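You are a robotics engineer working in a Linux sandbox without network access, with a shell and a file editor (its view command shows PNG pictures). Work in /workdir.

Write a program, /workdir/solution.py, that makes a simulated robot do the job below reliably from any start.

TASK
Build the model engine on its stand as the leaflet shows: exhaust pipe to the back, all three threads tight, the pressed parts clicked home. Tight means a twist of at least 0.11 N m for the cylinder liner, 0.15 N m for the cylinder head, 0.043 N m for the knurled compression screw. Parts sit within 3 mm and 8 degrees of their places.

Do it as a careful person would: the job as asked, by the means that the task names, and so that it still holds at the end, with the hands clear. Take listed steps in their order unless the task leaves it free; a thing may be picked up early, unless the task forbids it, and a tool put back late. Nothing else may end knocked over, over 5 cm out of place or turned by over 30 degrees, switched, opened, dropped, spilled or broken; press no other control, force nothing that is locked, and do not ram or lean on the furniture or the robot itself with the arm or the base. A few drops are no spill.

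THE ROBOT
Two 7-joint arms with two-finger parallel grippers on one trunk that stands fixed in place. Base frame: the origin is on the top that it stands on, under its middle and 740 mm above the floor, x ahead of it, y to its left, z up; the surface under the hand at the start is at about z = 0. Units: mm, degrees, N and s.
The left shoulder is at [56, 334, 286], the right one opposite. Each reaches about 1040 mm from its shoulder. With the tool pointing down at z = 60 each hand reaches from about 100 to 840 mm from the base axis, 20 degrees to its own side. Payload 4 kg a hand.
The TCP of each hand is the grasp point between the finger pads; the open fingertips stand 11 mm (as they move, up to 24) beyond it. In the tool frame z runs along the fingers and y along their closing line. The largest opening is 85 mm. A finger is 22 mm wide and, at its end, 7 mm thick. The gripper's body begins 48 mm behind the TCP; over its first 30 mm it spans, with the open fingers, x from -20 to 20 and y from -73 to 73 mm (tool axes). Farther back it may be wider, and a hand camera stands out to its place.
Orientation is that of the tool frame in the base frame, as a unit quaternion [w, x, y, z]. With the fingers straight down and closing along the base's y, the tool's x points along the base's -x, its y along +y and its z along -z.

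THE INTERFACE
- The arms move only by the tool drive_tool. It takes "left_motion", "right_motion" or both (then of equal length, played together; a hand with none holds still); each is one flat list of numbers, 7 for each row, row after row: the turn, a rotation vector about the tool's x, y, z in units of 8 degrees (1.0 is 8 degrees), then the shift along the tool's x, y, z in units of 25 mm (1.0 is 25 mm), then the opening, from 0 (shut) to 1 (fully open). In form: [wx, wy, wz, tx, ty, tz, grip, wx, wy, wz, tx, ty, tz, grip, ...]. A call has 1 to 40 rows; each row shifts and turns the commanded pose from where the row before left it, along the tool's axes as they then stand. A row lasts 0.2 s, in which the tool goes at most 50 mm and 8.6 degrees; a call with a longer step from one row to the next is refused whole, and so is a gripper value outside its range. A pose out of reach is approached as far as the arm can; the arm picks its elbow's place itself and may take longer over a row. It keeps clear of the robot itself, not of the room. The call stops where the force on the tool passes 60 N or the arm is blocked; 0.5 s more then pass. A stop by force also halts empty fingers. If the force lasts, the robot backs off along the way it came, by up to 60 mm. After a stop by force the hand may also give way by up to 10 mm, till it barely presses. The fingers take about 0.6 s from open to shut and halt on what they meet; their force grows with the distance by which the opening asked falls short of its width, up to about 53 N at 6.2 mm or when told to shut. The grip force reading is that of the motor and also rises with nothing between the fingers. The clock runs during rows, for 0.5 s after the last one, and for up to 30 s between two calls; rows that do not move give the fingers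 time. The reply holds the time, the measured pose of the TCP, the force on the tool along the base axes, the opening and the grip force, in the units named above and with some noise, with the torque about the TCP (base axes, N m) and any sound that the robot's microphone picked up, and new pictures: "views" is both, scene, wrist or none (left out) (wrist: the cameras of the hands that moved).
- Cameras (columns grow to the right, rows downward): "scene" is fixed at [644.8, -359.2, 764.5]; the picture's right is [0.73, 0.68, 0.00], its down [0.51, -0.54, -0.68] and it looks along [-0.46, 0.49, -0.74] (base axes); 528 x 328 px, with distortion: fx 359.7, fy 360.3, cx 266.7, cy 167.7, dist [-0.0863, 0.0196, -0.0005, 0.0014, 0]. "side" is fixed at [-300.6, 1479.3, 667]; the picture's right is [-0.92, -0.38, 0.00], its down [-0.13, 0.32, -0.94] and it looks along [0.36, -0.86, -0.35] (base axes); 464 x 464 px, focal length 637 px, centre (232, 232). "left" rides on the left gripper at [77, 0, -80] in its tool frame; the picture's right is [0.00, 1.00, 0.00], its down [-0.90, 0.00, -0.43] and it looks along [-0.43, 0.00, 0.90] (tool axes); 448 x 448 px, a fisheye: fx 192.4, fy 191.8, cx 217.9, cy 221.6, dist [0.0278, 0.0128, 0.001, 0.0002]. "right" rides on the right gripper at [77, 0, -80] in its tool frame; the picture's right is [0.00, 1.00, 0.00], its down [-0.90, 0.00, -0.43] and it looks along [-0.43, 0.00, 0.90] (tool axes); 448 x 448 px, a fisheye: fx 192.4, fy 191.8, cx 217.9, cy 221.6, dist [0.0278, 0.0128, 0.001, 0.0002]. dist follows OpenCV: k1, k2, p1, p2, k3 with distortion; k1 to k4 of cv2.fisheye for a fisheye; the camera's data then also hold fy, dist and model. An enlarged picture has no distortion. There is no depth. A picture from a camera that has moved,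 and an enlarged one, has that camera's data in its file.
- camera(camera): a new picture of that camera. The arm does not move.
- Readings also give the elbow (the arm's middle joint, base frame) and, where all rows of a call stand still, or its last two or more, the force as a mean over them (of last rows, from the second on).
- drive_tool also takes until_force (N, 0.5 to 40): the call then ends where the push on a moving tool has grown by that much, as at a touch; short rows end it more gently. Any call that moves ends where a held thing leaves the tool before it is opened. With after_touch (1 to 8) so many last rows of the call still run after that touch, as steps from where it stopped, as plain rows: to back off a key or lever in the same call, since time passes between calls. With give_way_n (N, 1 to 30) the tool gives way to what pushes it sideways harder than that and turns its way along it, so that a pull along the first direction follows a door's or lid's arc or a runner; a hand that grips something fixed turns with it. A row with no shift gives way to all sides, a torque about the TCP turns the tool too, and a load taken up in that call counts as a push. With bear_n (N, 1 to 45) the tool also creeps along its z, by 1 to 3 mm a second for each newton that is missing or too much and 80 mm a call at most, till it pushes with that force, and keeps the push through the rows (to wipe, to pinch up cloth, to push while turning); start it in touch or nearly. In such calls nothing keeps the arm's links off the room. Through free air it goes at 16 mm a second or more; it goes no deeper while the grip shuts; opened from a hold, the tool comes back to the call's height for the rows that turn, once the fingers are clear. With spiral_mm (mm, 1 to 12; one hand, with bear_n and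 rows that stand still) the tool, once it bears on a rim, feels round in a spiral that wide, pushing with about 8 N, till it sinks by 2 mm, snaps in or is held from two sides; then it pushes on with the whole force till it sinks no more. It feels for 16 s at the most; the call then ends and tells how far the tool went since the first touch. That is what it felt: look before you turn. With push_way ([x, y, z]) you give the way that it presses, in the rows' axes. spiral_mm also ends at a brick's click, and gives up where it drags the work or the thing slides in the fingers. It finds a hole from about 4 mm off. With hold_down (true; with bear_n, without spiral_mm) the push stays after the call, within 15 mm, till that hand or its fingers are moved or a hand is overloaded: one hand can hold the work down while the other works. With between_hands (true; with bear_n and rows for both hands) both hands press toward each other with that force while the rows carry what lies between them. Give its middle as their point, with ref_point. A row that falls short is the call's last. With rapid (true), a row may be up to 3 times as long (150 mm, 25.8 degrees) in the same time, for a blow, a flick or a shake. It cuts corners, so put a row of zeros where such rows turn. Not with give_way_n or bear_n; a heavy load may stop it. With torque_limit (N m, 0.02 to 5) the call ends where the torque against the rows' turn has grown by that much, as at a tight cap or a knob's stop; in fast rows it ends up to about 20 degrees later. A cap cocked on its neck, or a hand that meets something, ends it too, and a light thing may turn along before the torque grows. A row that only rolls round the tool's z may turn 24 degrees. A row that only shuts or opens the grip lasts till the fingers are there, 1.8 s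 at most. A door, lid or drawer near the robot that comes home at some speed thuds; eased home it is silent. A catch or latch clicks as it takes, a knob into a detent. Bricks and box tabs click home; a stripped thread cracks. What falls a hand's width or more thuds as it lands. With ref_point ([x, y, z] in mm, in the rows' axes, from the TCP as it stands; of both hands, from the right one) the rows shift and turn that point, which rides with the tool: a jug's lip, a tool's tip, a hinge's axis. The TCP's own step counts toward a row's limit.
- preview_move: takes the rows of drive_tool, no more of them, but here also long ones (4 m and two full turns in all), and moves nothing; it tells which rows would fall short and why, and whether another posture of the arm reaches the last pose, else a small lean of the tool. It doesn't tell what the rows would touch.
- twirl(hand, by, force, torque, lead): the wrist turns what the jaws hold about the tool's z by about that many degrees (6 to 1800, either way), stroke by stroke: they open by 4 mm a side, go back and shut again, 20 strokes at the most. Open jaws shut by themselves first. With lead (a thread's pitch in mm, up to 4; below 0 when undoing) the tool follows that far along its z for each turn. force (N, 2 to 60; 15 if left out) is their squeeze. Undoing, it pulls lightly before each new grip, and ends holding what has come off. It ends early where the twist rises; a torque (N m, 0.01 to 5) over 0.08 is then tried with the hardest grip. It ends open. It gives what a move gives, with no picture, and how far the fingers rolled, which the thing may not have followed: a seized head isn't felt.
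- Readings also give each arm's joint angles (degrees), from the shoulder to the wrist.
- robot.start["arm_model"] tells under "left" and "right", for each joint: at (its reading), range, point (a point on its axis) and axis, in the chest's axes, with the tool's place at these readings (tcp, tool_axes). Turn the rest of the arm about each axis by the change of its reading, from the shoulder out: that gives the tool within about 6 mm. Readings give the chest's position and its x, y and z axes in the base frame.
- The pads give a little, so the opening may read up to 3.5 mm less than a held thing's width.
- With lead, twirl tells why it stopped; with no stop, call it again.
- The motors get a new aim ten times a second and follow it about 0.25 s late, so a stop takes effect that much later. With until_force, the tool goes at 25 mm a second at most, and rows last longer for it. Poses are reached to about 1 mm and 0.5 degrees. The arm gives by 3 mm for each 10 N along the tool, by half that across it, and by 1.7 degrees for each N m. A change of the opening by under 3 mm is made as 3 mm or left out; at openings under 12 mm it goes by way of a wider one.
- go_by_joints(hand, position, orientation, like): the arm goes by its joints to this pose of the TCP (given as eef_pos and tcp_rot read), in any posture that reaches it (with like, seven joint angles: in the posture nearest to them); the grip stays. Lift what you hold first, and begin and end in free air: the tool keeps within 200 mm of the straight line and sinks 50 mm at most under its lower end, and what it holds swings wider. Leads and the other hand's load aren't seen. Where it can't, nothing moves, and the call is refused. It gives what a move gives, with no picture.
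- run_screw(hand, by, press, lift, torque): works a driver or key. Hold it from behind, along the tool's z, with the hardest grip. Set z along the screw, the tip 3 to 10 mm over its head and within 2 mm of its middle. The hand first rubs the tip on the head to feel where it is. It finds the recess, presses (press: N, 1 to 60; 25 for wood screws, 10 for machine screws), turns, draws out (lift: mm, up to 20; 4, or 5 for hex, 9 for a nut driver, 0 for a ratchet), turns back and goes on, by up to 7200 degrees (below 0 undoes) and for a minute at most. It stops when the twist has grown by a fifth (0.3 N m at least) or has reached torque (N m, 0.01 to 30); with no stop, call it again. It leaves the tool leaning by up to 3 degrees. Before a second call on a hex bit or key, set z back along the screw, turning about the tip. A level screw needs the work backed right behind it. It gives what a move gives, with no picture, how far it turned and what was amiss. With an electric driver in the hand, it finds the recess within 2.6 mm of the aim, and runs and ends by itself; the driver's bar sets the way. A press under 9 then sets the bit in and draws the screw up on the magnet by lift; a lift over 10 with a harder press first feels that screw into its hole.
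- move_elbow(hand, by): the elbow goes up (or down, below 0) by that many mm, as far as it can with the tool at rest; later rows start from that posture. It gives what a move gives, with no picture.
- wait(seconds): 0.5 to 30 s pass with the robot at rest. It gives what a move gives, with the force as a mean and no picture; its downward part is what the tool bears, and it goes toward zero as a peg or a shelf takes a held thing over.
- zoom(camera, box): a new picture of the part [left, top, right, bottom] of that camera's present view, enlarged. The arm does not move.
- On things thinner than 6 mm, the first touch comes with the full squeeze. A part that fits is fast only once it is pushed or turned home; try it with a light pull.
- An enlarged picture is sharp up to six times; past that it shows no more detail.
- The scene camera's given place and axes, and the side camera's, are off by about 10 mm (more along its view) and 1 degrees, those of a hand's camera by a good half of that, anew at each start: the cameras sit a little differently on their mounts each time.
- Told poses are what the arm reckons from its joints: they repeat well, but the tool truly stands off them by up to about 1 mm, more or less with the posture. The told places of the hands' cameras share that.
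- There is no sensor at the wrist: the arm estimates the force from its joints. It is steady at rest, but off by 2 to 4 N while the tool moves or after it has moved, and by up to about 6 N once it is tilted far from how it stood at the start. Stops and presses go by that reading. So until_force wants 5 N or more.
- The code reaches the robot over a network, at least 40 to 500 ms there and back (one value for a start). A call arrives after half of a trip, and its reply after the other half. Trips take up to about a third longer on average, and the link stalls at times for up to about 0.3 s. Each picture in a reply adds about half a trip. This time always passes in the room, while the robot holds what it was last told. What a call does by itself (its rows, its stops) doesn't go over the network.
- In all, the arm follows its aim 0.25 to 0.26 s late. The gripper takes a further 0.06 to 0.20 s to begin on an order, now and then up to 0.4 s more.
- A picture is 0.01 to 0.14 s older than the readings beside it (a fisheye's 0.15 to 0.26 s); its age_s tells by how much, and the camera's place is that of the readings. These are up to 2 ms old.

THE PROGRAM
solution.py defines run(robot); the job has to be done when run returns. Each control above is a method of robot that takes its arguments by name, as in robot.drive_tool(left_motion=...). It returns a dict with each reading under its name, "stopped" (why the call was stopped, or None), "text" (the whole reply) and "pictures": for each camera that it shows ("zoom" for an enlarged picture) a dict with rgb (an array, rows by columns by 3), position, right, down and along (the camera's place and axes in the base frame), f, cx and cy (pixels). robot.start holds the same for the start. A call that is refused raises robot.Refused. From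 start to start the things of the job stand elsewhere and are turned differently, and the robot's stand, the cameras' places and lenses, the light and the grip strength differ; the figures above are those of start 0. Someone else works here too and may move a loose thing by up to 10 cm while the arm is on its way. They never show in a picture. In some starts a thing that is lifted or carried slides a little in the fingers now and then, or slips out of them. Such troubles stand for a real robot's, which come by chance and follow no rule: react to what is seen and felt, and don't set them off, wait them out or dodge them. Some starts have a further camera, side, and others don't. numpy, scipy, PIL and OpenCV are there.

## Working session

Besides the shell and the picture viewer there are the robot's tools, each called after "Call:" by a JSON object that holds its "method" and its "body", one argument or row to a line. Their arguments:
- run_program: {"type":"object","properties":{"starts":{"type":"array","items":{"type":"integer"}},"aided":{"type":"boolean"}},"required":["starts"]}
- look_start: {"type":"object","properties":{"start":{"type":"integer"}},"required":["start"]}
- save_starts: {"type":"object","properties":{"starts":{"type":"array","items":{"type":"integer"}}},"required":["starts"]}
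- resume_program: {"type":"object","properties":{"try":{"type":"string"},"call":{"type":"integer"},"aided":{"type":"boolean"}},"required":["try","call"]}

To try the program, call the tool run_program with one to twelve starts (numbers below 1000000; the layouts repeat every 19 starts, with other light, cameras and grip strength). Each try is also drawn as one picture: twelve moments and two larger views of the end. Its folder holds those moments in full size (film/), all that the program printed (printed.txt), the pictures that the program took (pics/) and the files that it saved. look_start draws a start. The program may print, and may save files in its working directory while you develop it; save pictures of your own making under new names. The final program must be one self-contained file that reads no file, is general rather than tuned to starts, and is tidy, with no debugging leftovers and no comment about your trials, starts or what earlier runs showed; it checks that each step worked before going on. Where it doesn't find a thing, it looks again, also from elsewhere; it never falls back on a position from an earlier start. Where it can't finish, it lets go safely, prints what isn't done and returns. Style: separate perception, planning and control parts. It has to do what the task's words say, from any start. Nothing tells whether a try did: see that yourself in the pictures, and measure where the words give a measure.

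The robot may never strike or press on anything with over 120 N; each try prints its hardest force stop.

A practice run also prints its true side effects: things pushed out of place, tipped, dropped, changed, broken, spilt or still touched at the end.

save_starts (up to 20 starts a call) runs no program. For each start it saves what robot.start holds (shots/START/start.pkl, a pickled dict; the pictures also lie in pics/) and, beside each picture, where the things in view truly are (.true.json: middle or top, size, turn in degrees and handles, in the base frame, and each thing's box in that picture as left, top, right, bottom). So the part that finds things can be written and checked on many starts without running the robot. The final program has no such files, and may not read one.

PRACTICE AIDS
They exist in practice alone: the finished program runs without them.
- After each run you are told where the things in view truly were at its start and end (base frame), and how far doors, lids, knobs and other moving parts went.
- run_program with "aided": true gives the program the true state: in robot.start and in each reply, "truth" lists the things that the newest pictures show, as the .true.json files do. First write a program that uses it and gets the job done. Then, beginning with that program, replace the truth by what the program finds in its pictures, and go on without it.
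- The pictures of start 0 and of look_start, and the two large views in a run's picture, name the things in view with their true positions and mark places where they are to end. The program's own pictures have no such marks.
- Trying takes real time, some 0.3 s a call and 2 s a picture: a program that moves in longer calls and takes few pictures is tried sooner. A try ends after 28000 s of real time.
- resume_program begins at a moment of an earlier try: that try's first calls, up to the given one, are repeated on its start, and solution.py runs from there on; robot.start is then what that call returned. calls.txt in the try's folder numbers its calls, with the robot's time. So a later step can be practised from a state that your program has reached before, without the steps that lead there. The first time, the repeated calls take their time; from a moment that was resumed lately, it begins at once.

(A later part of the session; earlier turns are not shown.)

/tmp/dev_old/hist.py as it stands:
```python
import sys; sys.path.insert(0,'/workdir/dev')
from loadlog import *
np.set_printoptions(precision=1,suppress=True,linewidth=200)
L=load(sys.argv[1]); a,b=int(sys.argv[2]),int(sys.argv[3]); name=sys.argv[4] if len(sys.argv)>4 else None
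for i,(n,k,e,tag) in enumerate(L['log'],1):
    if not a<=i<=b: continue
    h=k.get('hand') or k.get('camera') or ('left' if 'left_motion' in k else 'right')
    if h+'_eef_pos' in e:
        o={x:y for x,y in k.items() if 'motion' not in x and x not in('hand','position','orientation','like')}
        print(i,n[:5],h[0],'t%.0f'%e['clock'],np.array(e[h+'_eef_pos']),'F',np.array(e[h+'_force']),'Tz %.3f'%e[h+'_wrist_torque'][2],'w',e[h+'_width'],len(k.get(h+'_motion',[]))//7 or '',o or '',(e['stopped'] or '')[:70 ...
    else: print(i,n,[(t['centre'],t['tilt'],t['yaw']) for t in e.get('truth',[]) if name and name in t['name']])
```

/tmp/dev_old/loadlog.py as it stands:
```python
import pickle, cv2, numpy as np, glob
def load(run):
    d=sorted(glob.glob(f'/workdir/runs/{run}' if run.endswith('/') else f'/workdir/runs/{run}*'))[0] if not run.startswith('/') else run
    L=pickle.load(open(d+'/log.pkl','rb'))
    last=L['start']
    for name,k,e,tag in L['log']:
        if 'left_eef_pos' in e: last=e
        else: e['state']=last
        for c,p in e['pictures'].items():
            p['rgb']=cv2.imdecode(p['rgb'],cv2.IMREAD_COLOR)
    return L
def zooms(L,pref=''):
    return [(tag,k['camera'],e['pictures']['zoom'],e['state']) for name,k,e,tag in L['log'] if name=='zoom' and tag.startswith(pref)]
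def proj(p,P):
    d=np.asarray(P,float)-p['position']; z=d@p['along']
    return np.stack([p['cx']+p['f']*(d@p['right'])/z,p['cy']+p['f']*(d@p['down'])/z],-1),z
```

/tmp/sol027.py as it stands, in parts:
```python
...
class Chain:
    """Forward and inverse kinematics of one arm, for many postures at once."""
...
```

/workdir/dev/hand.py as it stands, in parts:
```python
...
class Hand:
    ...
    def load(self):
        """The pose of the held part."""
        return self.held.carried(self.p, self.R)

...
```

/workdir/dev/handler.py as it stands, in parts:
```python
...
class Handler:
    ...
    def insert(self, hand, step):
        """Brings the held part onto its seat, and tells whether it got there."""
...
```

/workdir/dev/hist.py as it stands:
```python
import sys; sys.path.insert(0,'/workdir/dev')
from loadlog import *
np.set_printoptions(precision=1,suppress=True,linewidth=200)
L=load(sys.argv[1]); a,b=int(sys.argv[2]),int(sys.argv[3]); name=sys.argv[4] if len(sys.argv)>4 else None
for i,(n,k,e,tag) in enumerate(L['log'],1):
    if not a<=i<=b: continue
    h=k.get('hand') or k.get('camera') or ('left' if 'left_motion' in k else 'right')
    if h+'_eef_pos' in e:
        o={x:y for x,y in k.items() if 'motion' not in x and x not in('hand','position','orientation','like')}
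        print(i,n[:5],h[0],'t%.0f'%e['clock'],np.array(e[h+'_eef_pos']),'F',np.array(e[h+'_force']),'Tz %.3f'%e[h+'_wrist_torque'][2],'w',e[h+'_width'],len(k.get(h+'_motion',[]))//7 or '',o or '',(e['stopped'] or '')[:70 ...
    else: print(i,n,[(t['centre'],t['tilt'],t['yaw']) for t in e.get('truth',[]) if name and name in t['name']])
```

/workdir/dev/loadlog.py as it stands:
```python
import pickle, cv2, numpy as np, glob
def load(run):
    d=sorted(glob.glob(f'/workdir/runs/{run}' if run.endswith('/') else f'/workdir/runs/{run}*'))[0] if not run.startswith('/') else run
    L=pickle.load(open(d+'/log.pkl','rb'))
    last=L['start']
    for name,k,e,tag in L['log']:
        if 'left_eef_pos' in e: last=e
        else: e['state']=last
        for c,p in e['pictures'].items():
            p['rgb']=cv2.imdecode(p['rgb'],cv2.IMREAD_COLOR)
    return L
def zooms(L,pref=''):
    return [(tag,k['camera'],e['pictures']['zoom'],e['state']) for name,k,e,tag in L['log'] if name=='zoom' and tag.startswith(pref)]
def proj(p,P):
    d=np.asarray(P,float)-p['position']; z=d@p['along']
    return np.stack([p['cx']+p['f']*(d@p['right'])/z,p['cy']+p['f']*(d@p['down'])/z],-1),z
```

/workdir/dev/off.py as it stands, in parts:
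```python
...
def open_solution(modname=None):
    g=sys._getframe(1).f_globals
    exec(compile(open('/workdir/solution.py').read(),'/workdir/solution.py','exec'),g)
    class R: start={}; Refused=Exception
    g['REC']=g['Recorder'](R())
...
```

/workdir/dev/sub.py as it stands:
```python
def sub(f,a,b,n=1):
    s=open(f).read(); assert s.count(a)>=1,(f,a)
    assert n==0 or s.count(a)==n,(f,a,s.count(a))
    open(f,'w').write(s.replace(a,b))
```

Call:
{"method": "run_program", "body": {
  "starts": [114,115,116,121,126,129,130,132],
  "aided": true
}}

```text
start 114: the program ran to its end; ended at 2522 s after 911 calls; force stops 0; side effects: none; picture: runs/028_start114/film.png
truly, at the start (base frame, mm): exhaust ring middle [215.0, 337.0, 21.0], turned -55.0 degrees; finned jacket middle [341.0, 118.0, 26.0], turned 62.0 degrees; fuel tank middle [335.0, -57.0, 45.0], turned 92.0 degrees; cylinder liner middle [125.0, 27.0, 23.0], turned 166.0 degrees; contra piston middle [320.0, 330.0, 23.0], turned -90.0 degrees; cylinder head middle [123.0, -198.0, 12.0], turned -132.0 degrees; knurled compression screw middle [325.0, -220.0, 29.0], turned -90.0 degrees; intake venturi middle [362.0, 48.0, 23.0], turned -70.0 degrees; air filter middle [416.0, -82.0, 14.0], turned -53.0 degrees; tank cap middle [271.0, -238.0, 22.0], turned 167.0 degrees; model engine leaflet middle [540.0, 59.0, 133.0], turned -97.0 degrees; engine board middle [265.0, 60.0, 15.0], turned -90.0 degrees; engine crankcase middle [225.0, 60.0, 59.0], turned -90.0 degrees; club t-shirt middle [394.0, -415.0, 35.0], its own corners (two of the hem, then the upper outer ends) [[313.0, -411.0, 2.0], [389.0, -392.0, 1.0], [410.0, -513.0, 1.0], [333.0, -342.0, 3.0]], the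 middle of its top edge [485.0, -468.0, 2.0], 17% lying open
truly, at the end (base frame, mm): exhaust ring middle [238.0, 65.0, 93.0], turned -89.0 degrees; finned jacket middle [225.0, 66.0, 110.0], turned 44.0 degrees; fuel tank middle [225.0, -10.0, 57.0], turned 107.0 degrees; cylinder liner middle [225.0, 65.0, 103.0], turned -28.0 degrees; contra piston middle [225.0, 65.0, 129.0], turned -118.0 degrees; cylinder head middle [225.0, 65.0, 133.0], turned -173.0 degrees; knurled compression screw middle [225.0, 65.0, 150.0], turned -77.0 degrees; intake venturi middle [225.0, 113.0, 80.0], turned -46.0 degrees; air filter middle [225.0, 113.0, 99.0], turned -152.0 degrees; tank cap middle [225.0, -10.0, 85.0], turned 106.0 degrees
Looking again: the fingers did not close on the exhaust ring.
Looking again: the cylinder head slipped out of the fingers.
ALL DONE

start 115: the program ran to its end; ended at 1956 s after 768 calls; force stops 0; side effects: none; picture: runs/028_start115/film.png
truly, at the start (base frame, mm): exhaust ring middle [265.0, 287.0, 21.0], turned -55.0 degrees; finned jacket middle [377.0, 190.0, 26.0], turned 165.0 degrees; fuel tank middle [396.0, -207.0, 45.0], turned -54.0 degrees; cylinder liner middle [87.0, 218.0, 16.0], turned 122.0 degrees; contra piston middle [370.0, 280.0, 23.0], turned -90.0 degrees; cylinder head middle [183.0, -313.0, 20.0], turned 27.0 degrees; knurled compression screw middle [375.0, -270.0, 29.0], turned -90.0 degrees; intake venturi middle [460.0, 192.0, 8.0], turned -3.0 degrees; air filter middle [355.0, -54.0, 27.0], turned 148.0 degrees; tank cap middle [282.0, -225.0, 22.0], turned -43.0 degrees; model engine leaflet middle [589.0, -50.0, 133.0], turned -93.0 degrees; engine crankcase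 middle [275.0, 10.0, 59.0], turned -90.0 degrees; engine board middle [315.0, 10.0, 15.0], turned -90.0 degrees; club t-shirt middle [444.0, -465.0, 35.0], its own corners (two of the hem, then the upper outer ends) [[363.0, -461.0, 2.0], [439.0, -442.0, 1.0], [460.0, -563.0, 1.0], [383.0, -392.0, 3.0]], the middle of its top edge [535.0, -518.0, 2.0], 17% lying open
truly, at the end (base frame, mm): exhaust ring middle [287.0, 15.0, 93.0], turned -91.0 degrees; finned jacket middle [274.0, 15.0, 110.0], turned 114.0 degrees; fuel tank middle [275.0, -60.0, 57.0], turned -38.0 degrees; cylinder liner middle [275.0, 15.0, 103.0], turned 172.0 degrees; contra piston middle [275.0, 15.0, 129.0], turned 137.0 degrees; cylinder head middle [275.0, 15.0, 133.0], turned 40.0 degrees; knurled compression screw middle [275.0, 15.0, 150.0], turned 27.0 degrees; intake venturi middle [275.0, 63.0, 80.0], turned -175.0 degrees; air filter middle [275.0, 63.0, 99.0], turned -122.0 degrees; tank cap middle [275.0, -60.0, 85.0], turned -27.0 degrees
Looking again: the fingers did not close on the cylinder liner.
ALL DONE

start 116: the program ran to its end; ended at 2132 s after 809 calls; force stops 0; side effects: none; picture: runs/028_start116/film.png
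truly, at the start (base frame, mm): exhaust ring middle [215.0, 287.0, 21.0], turned -55.0 degrees; finned jacket middle [274.0, 164.0, 26.0], turned 142.0 degrees; fuel tank middle [268.0, -157.0, 45.0], turned 66.0 degrees; cylinder liner middle [88.0, 184.0, 16.0], turned -147.0 degrees; contra piston middle [320.0, 280.0, 23.0], turned -90.0 degrees; cylinder head middle [132.0, -275.0, 21.0], turned -103.0 degrees; knurled compression screw middle [325.0, -270.0, 29.0], turned -90.0 degrees; intake venturi middle [372.0, -6.0, 23.0], turned -169.0 degrees; air filter middle [352.0, 147.0, 27.0], turned 124.0 degrees; tank cap middle [256.0, -333.0, 12.0], turned -47.0 degrees; model engine leaflet middle [511.0, -52.0, 133.0], turned -89.0 degrees; engine board middle [265.0, 10.0, 15.0], turned -90.0 degrees; engine crankcase middle [225.0, 10.0, 59.0], turned -90.0 degrees
truly, at the end (base frame, mm): exhaust ring middle [238.0, 15.0, 93.0], turned -91.0 degrees; finned jacket middle [226.0, 15.0, 110.0], turned 62.0 degrees; fuel tank middle [225.0, -59.0, 57.0], turned 35.0 degrees; cylinder liner middle [225.0, 15.0, 103.0], turned -23.0 degrees; contra piston middle [225.0, 15.0, 129.0], turned -90.0 degrees; cylinder head middle [225.0, 15.0, 133.0], turned -49.0 degrees; knurled compression screw middle [225.0, 15.0, 150.0], turned 28.0 degrees; intake venturi middle [225.0, 63.0, 80.0], turned 37.0 degrees; air filter middle [225.0, 63.0, 100.0], turned -117.0 degrees; tank cap middle [225.0, -59.0, 85.0], turned -76.0 degrees
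Looking again: the air filter is not on its seat.
ALL DONE

start 121: the program ran to its end; ended at 2106 s after 814 calls; force stops 0; side effects: none; picture: runs/028_start121/film.png
truly, at the start (base frame, mm): exhaust ring middle [265.0, 187.0, 21.0], turned -55.0 degrees; finned jacket middle [371.0, 116.0, 26.0], turned 100.0 degrees; fuel tank middle [410.0, -219.0, 45.0], turned -47.0 degrees; cylinder liner middle [155.0, -114.0, 16.0], turned 119.0 degrees; contra piston middle [370.0, 180.0, 23.0], turned -90.0 degrees; cylinder head middle [237.0, -282.0, 27.0], turned 111.0 degrees; knurled compression screw middle [375.0, -370.0, 29.0], turned -90.0 degrees; intake venturi middle [344.0, -261.0, 23.0], turned 101.0 degrees; air filter middle [431.0, -302.0, 27.0], turned 163.0 degrees; tank cap middle [254.0, -452.0, 7.0], turned 111.0 degrees; model engine leaflet middle [588.0, -22.0, 133.0], turned -84.0 degrees; club t-shirt middle [444.0, -565.0, 35.0], its own corners (two of the hem, then the upper outer ends) [[363.0, -561.0, 2.0], [439.0, -542.0, 1.0], [460.0, -663.0, 1.0], [383.0, -492.0, 3.0]], the middle of its top edge [535.0, -618.0, 2.0], 17% lying open; carbon arm middle [658.0, -785.0, 213.0], turned -176.0 degrees; engine board middle [315.0, -90.0, 15.0], turned -90.0 degrees; engine crankcase middle [275.0, -90.0, 59.0], turned -90.0 degrees
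truly, at the end (base frame, mm): exhaust ring middle [288.0, -85.0, 93.0], turned -91.0 degrees; finned jacket middle [275.0, -85.0, 110.0], turned 90.0 degrees; fuel tank middle [275.0, -159.0, 57.0], turned -47.0 degrees; cylinder liner middle [275.0, -85.0, 103.0], turned 157.0 degrees; contra piston middle [275.0, -85.0, 129.0], turned -120.0 degrees; cylinder head middle [275.0, -85.0, 133.0], turned -2.0 degrees; knurled compression screw middle [275.0, -85.0, 150.0], turned -76.0 degrees; intake venturi middle [276.0, -37.0, 80.0], turned -160.0 degrees; air filter middle [276.0, -37.0, 99.0], turned 164.0 degrees; tank cap middle [275.0, -159.0, 85.0], turned 45.0 degrees
Looking again: the cylinder liner slipped out of the fingers.
Looking again: the fingers did not close on the cylinder liner.
Looking again: the compression screw slipped out of the fingers.
Looking again: the tank cap slipped out of the fingers.
ALL DONE

start 126: the program ran to its end; ended at 1916 s after 721 calls; force stops 0; side effects: none; picture: runs/028_start126/film.png
truly, at the start (base frame, mm): exhaust ring middle [265.0, 287.0, 21.0], turned -55.0 degrees; finned jacket middle [384.0, 200.0, 26.0], turned 165.0 degrees; fuel tank middle [423.0, -164.0, 45.0], turned 98.0 degrees; cylinder liner middle [169.0, 149.0, 20.0], turned 120.0 degrees; contra piston middle [370.0, 280.0, 23.0], turned -90.0 degrees; cylinder head middle [216.0, -237.0, 27.0], turned 2.0 degrees; knurled compression screw middle [375.0, -270.0, 29.0], turned -90.0 degrees; intake venturi middle [413.0, -49.0, 23.0], turned -154.0 degrees; air filter middle [471.0, 87.0, 12.0], turned 86.0 degrees; tank cap middle [173.0, -144.0, 7.0], turned -143.0 degrees; model engine leaflet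 middle [584.0, -44.0, 133.0], turned -90.0 degrees; engine crankcase middle [275.0, 10.0, 59.0], turned -90.0 degrees; engine board middle [315.0, 10.0, 15.0], turned -90.0 degrees; club t-shirt middle [444.0, -465.0, 35.0], its own corners (two of the hem, then the upper outer ends) [[363.0, -461.0, 2.0], [439.0, -442.0, 1.0], [460.0, -563.0, 1.0], [383.0, -392.0, 3.0]], the middle of its top edge [535.0, -518.0, 2.0], 17% lying open
truly, at the end (base frame, mm): exhaust ring middle [287.0, 14.0, 93.0], turned -91.0 degrees; finned jacket middle [275.0, 14.0, 110.0], turned 135.0 degrees; fuel tank middle [275.0, -60.0, 57.0], turned -24.0 degrees; cylinder liner middle [275.0, 14.0, 103.0], turned -102.0 degrees; contra piston middle [275.0, 14.0, 129.0], turned -135.0 degrees; cylinder head middle [275.0, 14.0, 133.0], turned -6.0 degrees; knurled compression screw middle [275.0, 14.0, 150.0], turned -60.0 degrees; intake venturi middle [275.0, 62.0, 80.0], turned -160.0 degrees; air filter middle [275.0, 62.0, 99.0], turned 14.0 degrees; tank cap middle [275.0, -60.0, 85.0], turned 171.0 degrees
Looking again: the cylinder liner slipped out of the fingers.
Looking again: the air filter slipped out of the fingers.
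ALL DONE

start 129: the program ran to its end; ended at 1656 s after 732 calls; force stops 0; side effects: none; picture: runs/028_start129/film.png
truly, at the start (base frame, mm): exhaust ring middle [265.0, 337.0, 21.0], turned -55.0 degrees; finned jacket middle [371.0, 129.0, 26.0], turned -53.0 degrees; fuel tank middle [396.0, -75.0, 45.0], turned 159.0 degrees; cylinder liner middle [214.0, 219.0, 31.0], turned -144.0 degrees; contra piston middle [370.0, 330.0, 23.0], turned -90.0 degrees; cylinder head middle [149.0, -94.0, 12.0], turned -120.0 degrees; knurled compression screw middle [375.0, -220.0, 29.0], turned -90.0 degrees; intake venturi middle [395.0, 270.0, 23.0], turned 149.0 degrees; air filter middle [366.0, 20.0, 27.0], turned 15.0 degrees; tank cap middle [234.0, -289.0, 11.0], turned 31.0 degrees; model engine leaflet middle [594.0, 125.0, 133.0], turned -86.0 degrees; engine board middle [315.0, 60.0, 15.0], turned -90.0 degrees; engine crankcase middle [275.0, 60.0, 59.0], turned -90.0 degrees; club t-shirt middle [444.0, -415.0, 35.0], its own corners (two of the hem, then the upper outer ends) [[363.0, -411.0, 2.0], [439.0, -392.0, 1.0], [460.0, -513.0, 1.0], [383.0, -342.0, 3.0]], the middle of its top edge [535.0, -468.0, 2.0], 17% lying open
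truly, at the end (base frame, mm): exhaust ring middle [402.0, 27.0, 94.0], turned -47.0 degrees; finned jacket middle [393.0, 19.0, 111.0], turned -39.0 degrees; fuel tank middle [392.0, -112.0, 45.0], turned 177.0 degrees; cylinder liner middle [393.0, 19.0, 104.0], turned -152.0 degrees; contra piston middle [393.0, 19.0, 130.0], turned -165.0 degrees; cylinder head middle [393.0, 19.0, 134.0], turned -100.0 degrees; knurled compression screw middle [393.0, 19.0, 154.0], turned -141.0 degrees; intake venturi middle [395.0, 270.0, 23.0], turned 149.0 degrees; air filter middle [467.0, -6.0, 12.0], turned 85.0 degrees; tank cap middle [234.0, -289.0, 11.0], turned 31.0 degrees
Traceback (most recent call last):
  File "solution.py", line 2300, in main
    try: job.build(); print('ALL DONE')
         ~~~~~~~~~^^
  File "solution.py", line 2167, in build
    self.install(step)
    ~~~~~~~~~~~~^^^^^^
  File "solution.py", line 2175, in install
    if self.seat(step) and self.fasten(step) and self.check(step):
       ~~~~~~~~~^^^^^^
  File "solution.py", line 2186, in seat
    pose = self.lookout.locate(part)
  File "solution.py", line 1832, in locate
    pose = self.measure(part, place)
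  File "solution.py", line 1860, in measure
    views += self.views_around(hand, near, part.shape.reach + 16, 215, screens)
             ~~~~~~~~~~~~~~~~~^^^^^^^^^^^^^^^^^^^^^^^^^^^^^^^^^^^^^^^^^^^^^^^^^
  File "solution.py", line 1768, in views_around
    views += self.view_from(hand, point, radius, distance, slanted(first + bearing, tilt), screens)
             ~~~~~~~~~~~~~~^^^^^^^^^^^^^^^^^^^^^^^^^^^^^^^^^^^^^^^^^^^^^^^^^^^^^^^^^^^^^^^^^^^^^^^^
  File "solution.py", line 1762, in view_from
    return [hand.zoom(point, radius)] if posture is not None and hand.try_travel(posture) else []
                                                                 ~~~~~~~~~~~~~~~^^^^^^^^^
  File "solution.py", line 1683, in try_travel
    self.go(stops)
    ~~~~~~~^^^^^^^
  File "solution.py", line 1696, in go
    raise NoWay("the %s arm was stopped: %s" % (self.name, self.stopped))
<run_path>.NoWay: the left arm was stopped: stopped (left hand): the held thing left the tool; the commanded pose is now the measured one

start 130: the program ran to its end; ended at 2050 s after 767 calls; force stops 0; side effects: none; picture: runs/028_start130/film.png
truly, at the start (base frame, mm): exhaust ring middle [265.0, 287.0, 21.0], turned -55.0 degrees; finned jacket middle [397.0, -30.0, 26.0], turned 3.0 degrees; fuel tank middle [415.0, -151.0, 45.0], turned 0.0 degrees; cylinder liner middle [214.0, 162.0, 31.0], turned -140.0 degrees; contra piston middle [370.0, 280.0, 23.0], turned -90.0 degrees; cylinder head middle [256.0, -348.0, 20.0], turned -172.0 degrees; knurled compression screw middle [375.0, -270.0, 29.0], turned -90.0 degrees; intake venturi middle [355.0, 125.0, 23.0], turned 127.0 degrees; air filter middle [384.0, -95.0, 27.0], turned 80.0 degrees; tank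 cap middle [309.0, -302.0, 22.0], turned 0.0 degrees; model engine leaflet middle [569.0, 4.0, 133.0], turned -90.0 degrees; club t-shirt middle [444.0, -465.0, 35.0], its own corners (two of the hem, then the upper outer ends) [[363.0, -460.0, 2.0], [439.0, -442.0, 1.0], [460.0, -563.0, 1.0], [383.0, -392.0, 3.0]], the middle of its top edge [536.0, -518.0, 2.0], 17% lying open; engine crankcase middle [275.0, 10.0, 59.0], turned -90.0 degrees; engine board middle [315.0, 10.0, 15.0], turned -90.0 degrees
truly, at the end (base frame, mm): exhaust ring middle [288.0, 15.0, 93.0], turned -90.0 degrees; finned jacket middle [274.0, 15.0, 110.0], turned 19.0 degrees; fuel tank middle [275.0, -60.0, 57.0], turned -45.0 degrees; cylinder liner middle [275.0, 15.0, 103.0], turned 99.0 degrees; contra piston middle [275.0, 15.0, 129.0], turned -130.0 degrees; cylinder head middle [275.0, 15.0, 133.0], turned -89.0 degrees; knurled compression screw middle [275.0, 15.0, 150.0], turned -61.0 degrees; intake venturi middle [275.0, 63.0, 80.0], turned 15.0 degrees; air filter middle [275.0, 63.0, 99.0], turned 50.0 degrees; tank cap middle [275.0, -60.0, 85.0], turned 30.0 degrees
Looking again: the fingers met something on the way to the cylinder liner.
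Looking again: the fingers did not close on the contra piston.
ALL DONE

start 132: the program ran to its end; ended at 1782 s after 704 calls; force stops 0; side effects: none; picture: runs/028_start132/film.png
truly, at the start (base frame, mm): exhaust ring middle [265.0, 237.0, 21.0], turned -55.0 degrees; finned jacket middle [421.0, 89.0, 26.0], turned 147.0 degrees; fuel tank middle [416.0, -236.0, 45.0], turned 32.0 degrees; cylinder liner middle [134.0, -15.0, 16.0], turned 130.0 degrees; contra piston middle [370.0, 230.0, 23.0], turned -90.0 degrees; cylinder head middle [346.0, -390.0, 19.0], turned -108.0 degrees; knurled compression screw middle [375.0, -320.0, 29.0], turned -90.0 degrees; intake venturi middle [427.0, -152.0, 23.0], turned -120.0 degrees; air filter middle [462.0, -98.0, 12.0], turned 85.0 degrees; tank cap middle [257.0, -176.0, 22.0], turned 121.0 degrees; model engine leaflet middle [610.0, -2.0, 133.0], turned -91.0 degrees; engine crankcase middle [275.0, -40.0, 59.0], turned -90.0 degrees; engine board middle [315.0, -40.0, 15.0], turned -90.0 degrees; club t-shirt middle [444.0, -515.0, 35.0], its own corners (two of the hem, then the upper outer ends) [[363.0, -510.0, 2.0], [439.0, -492.0, 1.0], [460.0, -613.0, 1.0], [383.0, -442.0, 3.0]], the middle of its top edge [536.0, -568.0, 2.0], 17% lying open
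truly, at the end (base frame, mm): exhaust ring middle [288.0, -34.0, 93.0], turned -89.0 degrees; finned jacket middle [275.0, -35.0, 110.0], turned -153.0 degrees; fuel tank middle [276.0, -110.0, 57.0], turned 167.0 degrees; cylinder liner middle [276.0, -35.0, 103.0], turned 146.0 degrees; contra piston middle [276.0, -35.0, 129.0], turned -135.0 degrees; cylinder head middle [276.0, -35.0, 133.0], turned -116.0 degrees; knurled compression screw middle [276.0, -35.0, 150.0], turned 11.0 degrees; intake venturi middle [276.0, 13.0, 80.0], turned -100.0 degrees; air filter middle [276.0, 13.0, 99.0], turned 178.0 degrees; tank cap middle [276.0, -110.0, 85.0], turned 139.0 degrees
Looking again: the fingers did not close on the exhaust ring.
ALL DONE
```

```bash
awk 'NR%12==1' /tmp/mon.txt; cd /workdir; grep -n "" runs/028_start129/trace.txt | sed -n '/CP head/,$p' | cut -c1-220
```

```text
01:52:43 356 0.63 0.90 0.86 1/124 5296 17/0.3/python3.13 13/0.2/process_api 4/0.0/bash  n=1
02:04:44 1500 0.51 1.78 1.74 2/167 5515 236/20.6/python3.13 219/12.6/python3.13 195/14.5/python3.13  n=17
02:16:45 1519 0.83 1.12 1.50 1/167 5639 239/14.3/python3.13 222/10.1/python3.13 199/13.9/python3.13  n=17
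02:28:45 1601 1.85 1.48 1.35 1/167 5761 242/11.7/python3.13 232/10.5/python3.13 208/10.9/python3.13  n=17
02:40:46 877 0.84 1.32 1.43 3/144 5933 247/13.3/python3.13 223/13.3/python3.13 219/11.6/python3.13  n=7
73:CP head 321
74:[327] measured cylinder head left 3 [149.78 -94.05  11.4 ] tilt 0.0 fit 0.53 true [149.0, -94.0, 12.0] t0 y-120.0
75:[330] hover left lean 0.0 [-0.65  0.39  0.1 ] fit 0.69
76:[337] gripped [-1.62  0.71 -0.16] [ 0.01 -0.19  0.  ] [147.79 -94.67  11.39] true [149.0, -94.0, 12.0] t0 y-120.0
77:[340] in hand [ 0.29 -0.05 -0.24] [0.04 0.01 0.  ] fit 0.72 [276.6   64.25 213.48] true [277.0, 64.0, 214.0] t0 y-119.0
78:[341] follow cylinder liner [-1.1   1.54  0.01] fit 0.59
79:[347] touch [-1.29 -1.    2.58]
80:[348] bear [-1.19 -1.    2.58] rest 3.0
81:[353] follow cylinder head [ 0.12 -0.3   0.07] fit 0.76
82:[359] twirl 1010.0 False [275.36  64.57 151.95]
83:[360] twirl 95.0 True [275.66  64.67 152.35]
84:[361] twirl 1.0 True [275.76  64.77 152.25]
85:[368] review left 3 [275.7   55.42  15.  ] 1.17 0.39
86:[368] inspect cylinder head [ 0.3   0.26 -1.23] tilt 0.3 yaw -179.0 fit 0.56 true [275.0, 65.0, 133.0] t0 y-144.0
87:[368] inspect exhaust ring [ 0.07 -2.15  0.31] tilt 0.2 yaw 1.9 fit 0.52 true [288.0, 64.0, 93.0] t0 y-91.0
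88:CP screw 368
89:[378] measured compression screw right 3 [ 375.16 -220.46   28.9 ] tilt 0.0 fit 0.49 true [375.0, -220.0, 29.0] t0 y-90.0
90:[389] measured compression screw right 3 [ 375.21 -220.99   28.9 ] tilt 0.0 fit 0.45 true [375.0, -220.0, 29.0] t0 y-90.0
91:[393] hover right lean 0.0 [-0.31  0.4   0.  ] fit 0.50
92:[399] gripped [-0.04 -0.17  0.01] [-0.   -0.01  0.  ] [ 374.91 -220.63   28.6 ] true [375.0, -220.0, 29.0] t1 y-90.0
93:[402] in hand [-0.1  -0.04 -0.08] [ 0.12 -0.1  -0.  ] fit 0.49 [275.61  65.34 231.51] true [276.0, 66.0, 232.0] t1 y-61.0
94:[403] follow cylinder head [-0.36 -1.61  0.01] fit 0.70
95:[408] touch [0.11 0.28 2.71]
96:[409] bear [0.21 0.28 2.71] rest 3.0
97:[418] follow cylinder head [0.78 1.63 0.01] fit 0.73
98:[424] bar -2.12 [275.68  66.44 153.08] 0.57 true [275.0, 65.0, 153.0] t0 y180.0
99:[429] bar 2.02 [276.85  64.6  154.83] 0.74 true [275.0, 65.0, 152.0] t0 y51.0
100:[429] stroke 129.67 False [-0.29 -0.87  1.44] 175.9
101:[438] bar -0.22 [276.3   63.85 153.56] 0.69 true [275.0, 65.0, 152.0] t0 y50.0
102:[438] stroke 1.9 False [ 0.21 -0.13  0.61] 175.4
103:[447] bar 1.03 [276.25  63.94 153.5 ] 0.68 true [275.0, 65.0, 152.0] t0 y50.0
104:[447] stroke 0.0 False [-0.07 -0.13  0.49] 175.7
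105:[455] bar 0.01 [275.85  63.66 152.98] 0.68 true [275.0, 65.0, 152.0] t0 y50.0
106:[455] stroke 0.92 False [-1.45  0.3   0.12] 175.1
107:[464] bar -1.47 [275.61  63.65 152.73] 0.64 true [275.0, 65.0, 152.0] t0 y49.0
108:[464] stroke 0.0 False [-1.04  0.54 -0.34] 175.3
109:[473] bar 0.38 [275.92  63.36 152.65] 0.66 true [275.0, 65.0, 152.0] t0 y50.0
110:[473] stroke 0.0 False [-1.37  0.12 -0.35] 175.4
111:[482] bar 0.46 [275.72  63.09 152.63] 0.67 true [275.0, 65.0, 152.0] t0 y50.0
112:[482] stroke 0.51 False [-1.66  0.1   0.01] 175.3
113:[491] bar -0.25 [275.79  63.36 152.75] 0.5 true [275.0, 65.0, 152.0] t0 y50.0
114:[491] stroke 0.0 False [ 0.   -0.29 -0.23] 175.5
115:[500] bar -0.1 [275.74  63.38 152.95] 0.66 true [275.0, 65.0, 152.0] t0 y50.0
116:[500] stroke 0.0 False [-0.2  -0.65 -0.32] 175.7
117:[509] bar -0.0 [275.77  63.4  152.71] 0.69 true [275.0, 65.0, 152.0] t0 y50.0
118:[509] stroke 0.0 False [ 0.29  0.33 -0.53] 175.6
119:[518] bar 0.25 [275.73  63.46 152.92] 0.66 true [275.0, 65.0, 152.0] t0 y50.0
120:[518] stroke 0.36 False [-0.84  0.25 -0.13] 175.8
121:[527] bar 0.38 [275.83  63.67 153.09] 0.69 true [275.0, 65.0, 152.0] t0 y50.0
122:[527] stroke 0.0 False [0.09 0.14 0.1 ] 175.8
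123:[532] bar -0.08 [275.92  63.7  153.19] 0.68 true [275.0, 65.0, 152.0] t0 y50.0
124:[532] stroke 0.41 False [-0.75  0.94  0.08] 175.3
125:[541] bar -0.25 [275.94  63.78 153.  ] 0.67 true [275.0, 65.0, 152.0] t0 y50.0
126:[541] stroke 0.0 False [-0.1  -0.1  -0.25] 175.4
127:[550] bar -0.08 [275.47  63.27 152.63] 0.64 true [275.0, 65.0, 152.0] t0 y50.0
128:[550] stroke 0.0 False [-0.31 -0.28  0.01] 175.4
129:[555] bar 0.02 [275.55  63.49 152.87] 0.68 true [275.0, 65.0, 152.0] t0 y50.0
130:[555] stroke 0.41 False [-1.92 -0.1  -0.24] 175.1
131:[564] bar -0.31 [275.69  64.02 153.13] 0.68 true [275.0, 65.0, 152.0] t0 y50.0
132:[564] stroke 0.0 False [-0.67 -0.29  0.08] 175.4
133:[573] bar -0.05 [276.04  63.9  153.39] 0.7 true [275.0, 65.0, 152.0] t0 y49.0
134:[573] stroke 0.36 False [-1.89 -0.21  0.54] 175.4
135:[582] bar -0.08 [275.82  63.55 153.08] 0.68 true [275.0, 65.0, 152.0] t0 y50.0
136:[582] stroke 0.41 False [-2.11 -0.59 -0.16] 175.4
137:[591] bar 0.33 [275.38  63.29 152.73] 0.63 true [275.0, 65.0, 152.0] t0 y50.0
138:[591] stroke 0.0 False [ 0.16  0.54 -0.23] 175.6
139:[606] measured compression screw left 3 [287.24  64.14 153.62] tilt 109.7 fit 0.21 true [320.0, 141.0, 152.0] t0 y52.0
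140:[620] measured compression screw left 3 [337.58  30.38  27.91] tilt 82.9 fit 0.24 true [320.0, 141.0, 152.0] t0 y52.0
141:[631] measured compression screw right 3 [205.14 342.33  13.96] tilt 102.7 fit 0.26 true [320.0, 141.0, 152.0] t0 y52.0
142:[640] measured compression screw right 3 [206.11 267.85  12.57] tilt 94.7 fit 0.27 true [320.0, 141.0, 152.0] t0 y47.0
143:[675] measured compression screw right 3 [278.32 224.74  19.25] tilt 112.8 fit 0.16 true [317.0, 146.0, 153.0] t0 y86.0
144:[684] measured compression screw right 3 [356.66  48.87  32.6 ] tilt 102.0 fit 0.19 true [408.0, 33.0, 154.0] t0 y-48.0
145:[693] measured compression screw left 3 [353.35 222.99  38.95] tilt 23.1 fit 0.13 true [408.0, 33.0, 154.0] t0 y-48.0
146:   > 730 go_by_joints stopped (left hand): the held thing left the tool; the commanded pose is now the measured one
```

View /workdir/runs/028_start129/film.png

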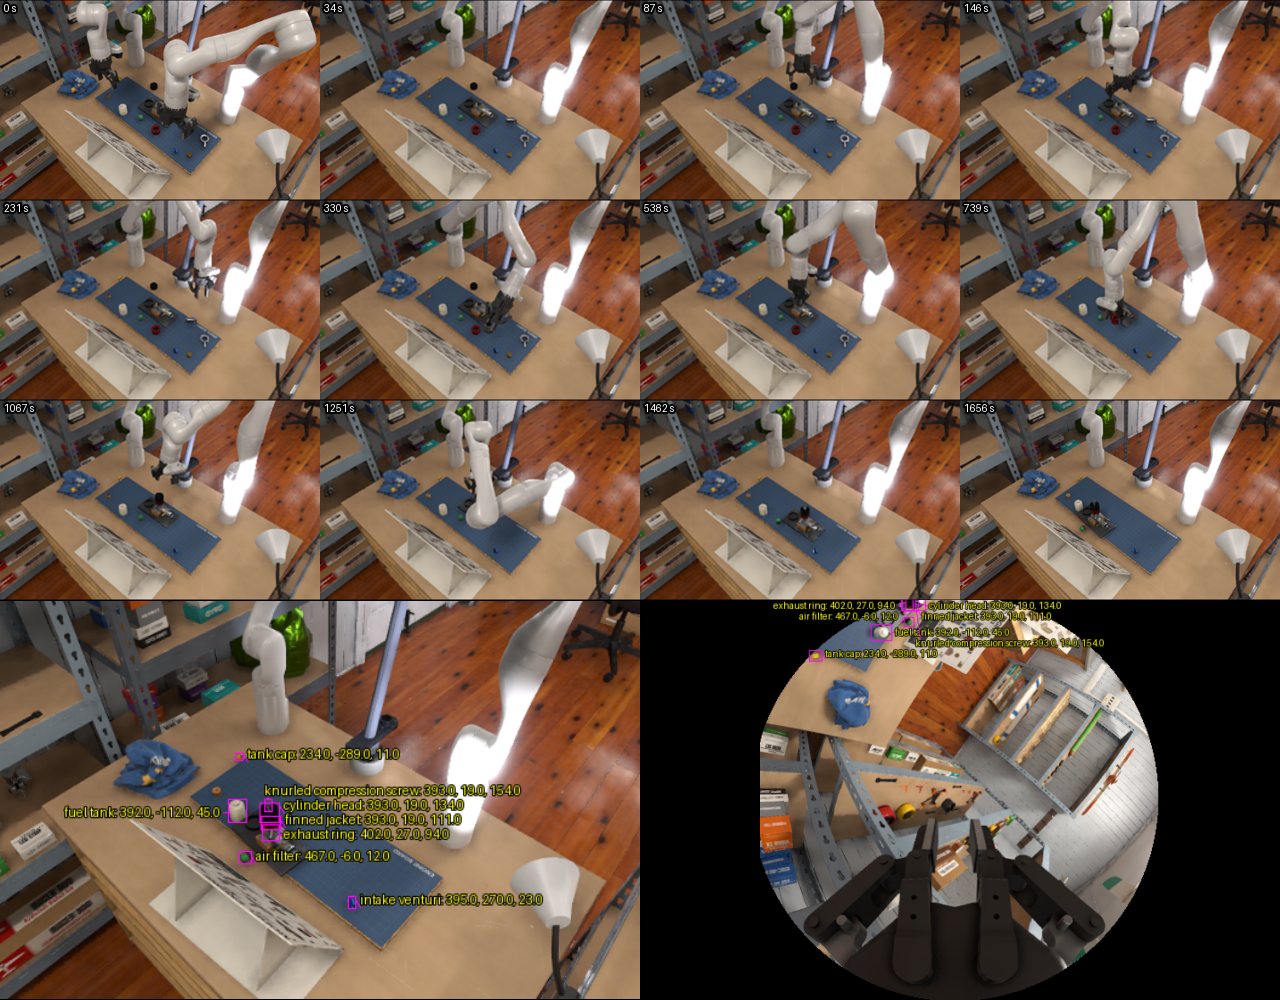

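```bash
cd /workdir/dev; python3 - <<'E'
from sub import sub
sub('hist.py',"""np.array(e[h+'_eef_pos']),'F',np.array(e[h+'_force']),'Tz %.3f'%e[h+'_wrist_torque'][2],'w'""","""np.array(e[h+'_eef_pos']),'F',np.round(e[h+'_force']).astype(int),'q',np.round(e[h+'_joint angles']).astype(int),('like',np.round(k['like']).astype(int).tolist()) if 'like' in k and np.abs(np.array(k['like'])-e[h+'_joint angles']).max()>6 else '','w'""")
sub('hist.py',"if 'motion' not in x and x not in('hand',","if 'motion' not in x and x not in('push_way','hand',")
sub('hist.py',"    else: print(i,n,","    else: print(i,n,e.get('refused',''),np.round(k['like']).astype(int) if 'like' in k else '',")
E
python3 hist.py 028_start129 400 440 | cut -c1-200;  python3 hist.py 028_start129 590 612 screw| cut -c1-220
```

```text
400 drive r t1138 [ 374.1 -220.1  136.4] F [ 0  0 -1] q [ 18  18  -1 122   1  40  58]  w 16.4 7  
401 go_by r t1141 [275.4  65.9 259.2] F [ 1  0 -1] q [59 22 -3 88  2 70 43]  w 16.4   
402 zoom   []
403 zoom   []
404 drive r t1145 [274.4  63.7 191.7] F [1 1 0] q [58 26 -4 96  2 58 44]  w 16.4 14 {'until_force': 11} 
405 drive r t1146 [275.1  64.4 190.9] F [ 1  0 -1] q [58 26 -4 96  2 58 44]  w 16.4 1  
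406 drive r t1147 [275.   64.3 190.9] F [ 1  0 -1] q [58 26 -4 96  2 58 44]  w 16.4 1  
407 drive r t1148 [275.1  64.4 189.9] F [0 0 0] q [59 26 -4 96  2 58 43]  w 16.4 1  
408 drive r t1149 [275.1  64.8 180.6] F [ 0 -1  3] q [59 26 -2 97  1 56 44]  w 16.4 6 {'until_force': 6} 
409 drive r t1151 [275.2  64.8 180.6] F [ 0 -2  7] q [59 26 -2 97  1 56 44]  w 16.4 4 {'bear_n': 7} 
410 drive r t1157 [274.9  65.1 180.3] F [-2  0  7] q [ 80  27  26  98 -14  58 -61]  w 16.4 21 {'torque_limit': 0.25} 
411 drive r t1158 [274.8  65.1 180.2] F [0 1 0] q [ 80  27  26  98 -14  58 -62]  w 25.2 1  
412 drive r t1160 [274.9  64.7 225.8] F [ 1  0 -2] q [ 80  24  27  94 -12  65 -63]  w 25.2 5  
413 drive l t1161 [278.4 328.2 722.7] F [-3 -2 -1] q [  1 -28   0  62   1  95 -81]  w 40.0 1  
414 go_by r t1164 [ 276.9 -132.7  474.5] F [ 0  0 -1] q [ 65 -21  11  97   9  79 -90]  w 25.2   
415 go_by r t1168 [ 278.3 -329.1  723.3] F [ 1 -1 -1] q [ -1 -28   0  62  -1  95 -63]  w 25.2   
416 go_by l t1173 [277.1 195.4 482.1] F [-2 -2  1] q [ 38 -25   0  97   6  82  12]  w 40.0   
417 go_by l t1180 [274.7  63.6 240.6] F [0 0 0] q [ 48   9  -4 110   1  61 126]  w 40.0   
418 zoom   []
419 drive l t1183 [276.2  65.4 183.5] F [ 0 -1  0] q [ 50  14  -1 116   0  50 128]  w 40.0 12 {'until_force': 11} 
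420 drive l t1184 [276.   65.8 182.4] F [-1  0  0] q [ 50  14  -1 116   0  50 128]  w 40.0 1  
421 drive l t1184 [275.9  65.8 181.1] F [-1  0  0] q [ 50  14  -1 116   0  50 128]  w 40.0 1  
422 drive l t1185 [276.6  66.4 181.1] F [ 0 -1  0] q [ 49  14  -1 116   0  50 128]  w 40.0 1  
423 drive l t1186 [276.6  65.1 181.3] F [-1 -1  0] q [ 50  14  -1 116   0  50 127]  w 40.0 1  
424 zoom   []
425 drive l t1187 [276.6  65.3 181.5] F [ 0 -1  1] q [ 49  14  -2 116   1  50 130]  w 40.0 1  
426 drive l t1188 [276.6  65.4 181.5] F [ 0 -1  0] q [ 49  14  -2 116   1  50 130]  w 16.4 1  
427 drive l t1194 [276.   64.3 183.1] F [-3 -6  2] q [  12   83 -125  115   67  117  176]  w 16.4 31 {'torque_limit': 0.25} 
428 drive l t1196 [276.1  64.4 183. ] F [-1 -1  1] q [  12   83 -125  115   67  117  176]  w 40.3 1  
429 zoom   []
430 drive l t1197 [276.1  65.9 181.8] F [0 0 0] q [  11   82 -123  116   67  116  174]  w 40.3 1  
431 drive l t1198 [275.4  65.  180.7] F [-1 -1  2] q [  11   81 -122  115   67  115  175]  w 40.3 1  
432 drive l t1198 [276.4  65.6 182. ] F [-1 -1  1] q [  10   81 -123  115   67  115  175]  w 40.3 1  
433 drive l t1199 [277.   64.8 180.9] F [-1 -1  0] q [  10   82 -122  114   67  115  176]  w 40.3 1  
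434 drive l t1200 [276.2  65.7 180.6] F [-1  0  1] q [  10   81 -122  115   67  115  175]  w 40.3 1  
435 drive l t1201 [276.7  65.3 181.9] F [ 1 -3  2] q [  10   81 -122  115   67  115  175]  w 16.4 1  
436 drive l t1202 [276.6  65.3 181.9] F [ 2 -2  1] q [  12   83 -125  115   67  118  175]  w 16.4 31 {'torque_limit': 0.25} 
437 drive l t1204 [276.7  65.2 181.8] F [-2 -2  0] q [  12   83 -125  115   67  118  175]  w 40.3 1  
438 zoom   []
439 drive l t1206 [275.3  66.1 181.5] F [-1 -1  0] q [  12   83 -125  116   67  118  176]  w 40.3 1  
440 drive l t1206 [274.5  65.1 180.6] F [ 0 -1  0] q [  12   83 -124  115   67  117  175]  w 40.3 1  
590 drive l t1335 [276.7  65.6 180.7] F [-1 -1  0] q [  12   83 -124  115   67  117  176]  w 40.3 1  
591 zoom   [([275.0, 65.0, 152.0], 0, 50.0)]
592 drive l t1336 [274.4  65.8 180.7] F [ 0 -1  1] q [  12   83 -124  115   67  117  175]  w 40.3 1  
593 drive l t1337 [275.9  65.7 180.6] F [-2 -1  0] q [  11   83 -124  115   67  117  176]  w 40.3 1  
594 drive l t1338 [276.4  65.  180.6] F [-2 -1  0] q [  11   83 -124  115   67  117  176]  w 40.3 1  
595 drive l t1339 [275.2  64.8 192.2] F [-1 -1  0] q [  12   81 -125  114   66  117  175]  w 40.3 7  
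596 go_by l t1344 [269.7  53.3  72.5] F [-20 -21  10] q [ 20  36 -49 129  60  35 157]  w 39.3   
597 go_by l t1347 [272.1  93.  188.6] F [ 0 -1  0] q [ 20  26 -42 107  18  70 142]  w 40.3   
598 go_by l t1350 [119.2  26.8 423.8] F [ 0 -1  1] q [ 26  15 -32  83 -26 106 127]  w 40.3   
599 go_by l t1352 [ 98.4 -27.4 374.8] F [ 1 -1  1] q [ 15  18 -45  96 -32  84 103]  w 40.3   
600 go_by l t1354 [291.3   0.4 360.7] F [-2 -1  1] q [  1   9 -21 108 -49  73 112]  w 40.3   
601 go_by l t1356 [356.  177.5 238. ] F [-1 -2  0] q [  4  14  -2 110 -24  68 125]  w 40.3   
602 zoom   [([320.0, 141.0, 152.0], 0, 52.0)]
603 go_by l t1359 [260.   78.6 270.5] F [-2  0  0] q [ 47   3  -8 111   5  63 122] ('like', [55, 2, 0, 112, 5, 63, 123]) w 40.3   
604 zoom   [([320.0, 141.0, 152.0], 0, 52.0)]
605 go_by l t1362 [346.3  26.4 250.4] F [-2 -1  0] q [ 40  17   1  98 -11  64  86]  w 40.3   
606 zoom   [([320.0, 141.0, 152.0], 0, 52.0)]
607 go_by l t1376 [307.1 179.5 378.1] F [-1 -2  1] q [27 -3  6 97 -9 87 99] ('like', [21, -3, 0, 97, -10, 87, 100]) w 40.3   
608 zoom   [([320.0, 141.0, 152.0], 0, 52.0)]
609 go_by l t1378 [307.7  59.4 377.8] F [ 0 -1  0] q [36  6 -3 88 -9 84 81]  w 40.3   
610 zoom   [([320.0, 141.0, 152.0], 0, 52.0)]
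611 go_by l t1381 [342.6  40.8 169.7] F [-2 -1  0] q [ 60  23  -1 110  27  51  71]  w 40.3   
612 zoom   [([320.0, 141.0, 152.0], 0, 52.0)]
```

```bash
cd /workdir/dev; for s in 114 115 121 130 132 116; do echo == $s; grep -B4 -A2 "LOST the \(fingers\|air filter is\)" ../runs/028_start$s/trace.txt | cut -c1-170; done; python3 - <<'E'
import sys; sys.path.insert(0,'/workdir/dev')
from off import *
open_solution()
L=load('028_start129')
for h in ('left','right'):
    c=Chain(L['start'],h); print(h,c.axes[6]@c.rot[:,2],c.low,c.high)
E
```

```text
== 114
CP ring 179
[190] measured exhaust ring right 3 [205.82 329.79  21.  ] tilt 0.0 fit 0.48 true [215.0, 337.0, 21.0] t0 y-55.0
[206] measured exhaust ring right 3 [205.49 329.86  20.99] tilt 0.0 fit 0.57 true [215.0, 337.0, 21.0] t0 y-55.0
[209] hover right lean 0.0 [ 0.2   0.01 -0.01] fit 0.59
[215] LOST the fingers did not close on the exhaust ring
[222] measured exhaust ring right 3 [215.97 326.41   8.83] tilt 79.2 fit 0.22 true [208.0, 273.0, 21.0] t0 y-64.0
[239] measured exhaust ring right 3 [197.53 267.52  20.99] tilt 0.0 fit 0.59 true [208.0, 273.0, 21.0] t0 y-64.0
== 115
[115] in hand [ 0.17  0.03 -0.07] [-0.07 -0.02  0.07] fit 0.72 [389.74  97.64 119.95] true [389.0, 98.0, 120.0] t0 y-177.0
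[118] set down [-0.08 -0.56  0.16]
[126] measured cylinder liner left 3 [388.86  97.34  40.9 ] tilt 0.0 fit 0.52 true [389.0, 97.0, 41.0] t0 y-177.0
[129] hover left lean 0.0 [-0.24  0.61  0.  ] fit 0.61
[134] LOST the fingers did not close on the cylinder liner
[141] measured cylinder liner left 3 [390.19  87.7   50.73] tilt 84.8 fit 0.16 true [387.0, 19.0, 41.0] t0 y-176.0
[151] measured cylinder liner left 3 [386.97  19.77  40.91] tilt 0.0 fit 0.46 true [387.0, 19.0, 41.0] t0 y-176.0
== 121
[116] in hand [-0.02  0.15  0.09] [-0.06 -0.12  0.06] fit 0.74 [ 390.7  -105.07  121.09] true [391.0, -105.0, 121.0] t0 y-4.0
[120] set down [ 0.09 -0.61  0.57]
[128] measured cylinder liner right 3 [ 391.97 -105.08   41.92] tilt 0.2 fit 0.65 true [392.0, -104.0, 41.0] t0 y-4.0
[131] hover right lean 0.0 [ 0.42  0.06 -0.  ] fit 0.64
[138] LOST the fingers did not close on the cylinder liner
[146] measured cylinder liner right 3 [ 382.59 -117.25   27.97] tilt 89.9 fit 0.18 true [380.0, -66.0, 31.0] t98 y21.0
[161] measured cylinder liner right 3 [379.89 -66.45  32.45] tilt 98.1 fit 0.69 true [380.0, -66.0, 31.0] t98 y21.0
== 130
[64] measured cylinder liner right 3 [214.47 162.04  31.37] tilt 98.2 fit 0.55 true [214.0, 162.0, 31.0] t98 y-140.0
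   REFUSED 68 go_by_joints it found no way there; nothing moved
   REFUSED 70 go_by_joints it found no way there; nothing moved
[73] hover right lean -45 [ 0.62 -0.5   0.  ] fit 0.64
[74] LOST the fingers met something on the way to the cylinder liner
[82] measured cylinder liner right 3 [214.59 162.12  31.77] tilt 98.2 fit 0.59 true [214.0, 162.0, 31.0] t98 y-140.0
[87] hover right lean -45 [0.25 0.06 0.03] fit 0.71
--
[222] inspect exhaust ring [-1.07 -0.82  1.47] tilt 0.4 yaw -0.9 fit 0.42 true [288.0, 15.0, 93.0] t0 y-90.0
CP piston 222
[232] measured contra piston left 3 [370.5  280.32  22.56] tilt 0.0 fit 0.86 true [370.0, 280.0, 23.0] t0 y-90.0
[235] hover left lean 0.0 [0.06 0.26 0.02] fit 0.93
[239] LOST the fingers did not close on the contra piston
[247] measured contra piston left 3 [365.61 287.4   13.85] tilt 79.9 fit 0.24 true [270.0, 279.0, 23.0] t0 y-115.0
[260] measured contra piston right 3 [269.71 278.89  22.56] tilt 0.0 fit 0.69 true [270.0, 279.0, 23.0] t0 y-115.0
== 132
[133] inspect cylinder liner [-0.    0.02 -0.99] tilt 0.5 yaw -29.9 fit 0.51 true [275.0, -35.0, 103.0] t0 y146.0
CP ring 133
[143] measured exhaust ring right 3 [255.88 230.22  21.01] tilt 0.0 fit 0.58 true [265.0, 237.0, 21.0] t0 y-55.0
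[146] hover right lean 0.0 [-0.72 -0.09  0.03] fit 0.63
[153] LOST the fingers did not close on the exhaust ring
[160] measured exhaust ring right 3 [267.16 227.77  13.8 ] tilt 86.6 fit 0.18 true [235.0, 193.0, 21.0] t0 y-46.0
[175] measured exhaust ring right 3 [226.88 184.58  21.  ] tilt 0.0 fit 0.62 true [235.0, 193.0, 21.0] t0 y-46.0
== 116
[637] bear [0.45 0.37 0.12] rest 1.0
   > 638 drive_tool heard: pop
   > 639 drive_tool heard: snap
[642] follow air filter [2.91 6.06 0.01] fit 0.32
[642] LOST the air filter is not on its seat
[648] measured air filter left 3 [228.78  67.78 100.49] tilt 26.8 fit 0.70 true [229.0, 67.0, 100.0] t27 y15.0
[651] hover left lean 0.0 [0.01 0.21 0.01] fit 0.77
left 1.0000207447881462 [-175. -126. -175.    2. -175. -117. -175.] [175. 126. 175. 145. 175. 117. 175.]
right -1.0000000250000038 [-175. -126. -175.    2. -175. -117. -175.] [175. 126. 175. 145. 175. 117. 175.]
```

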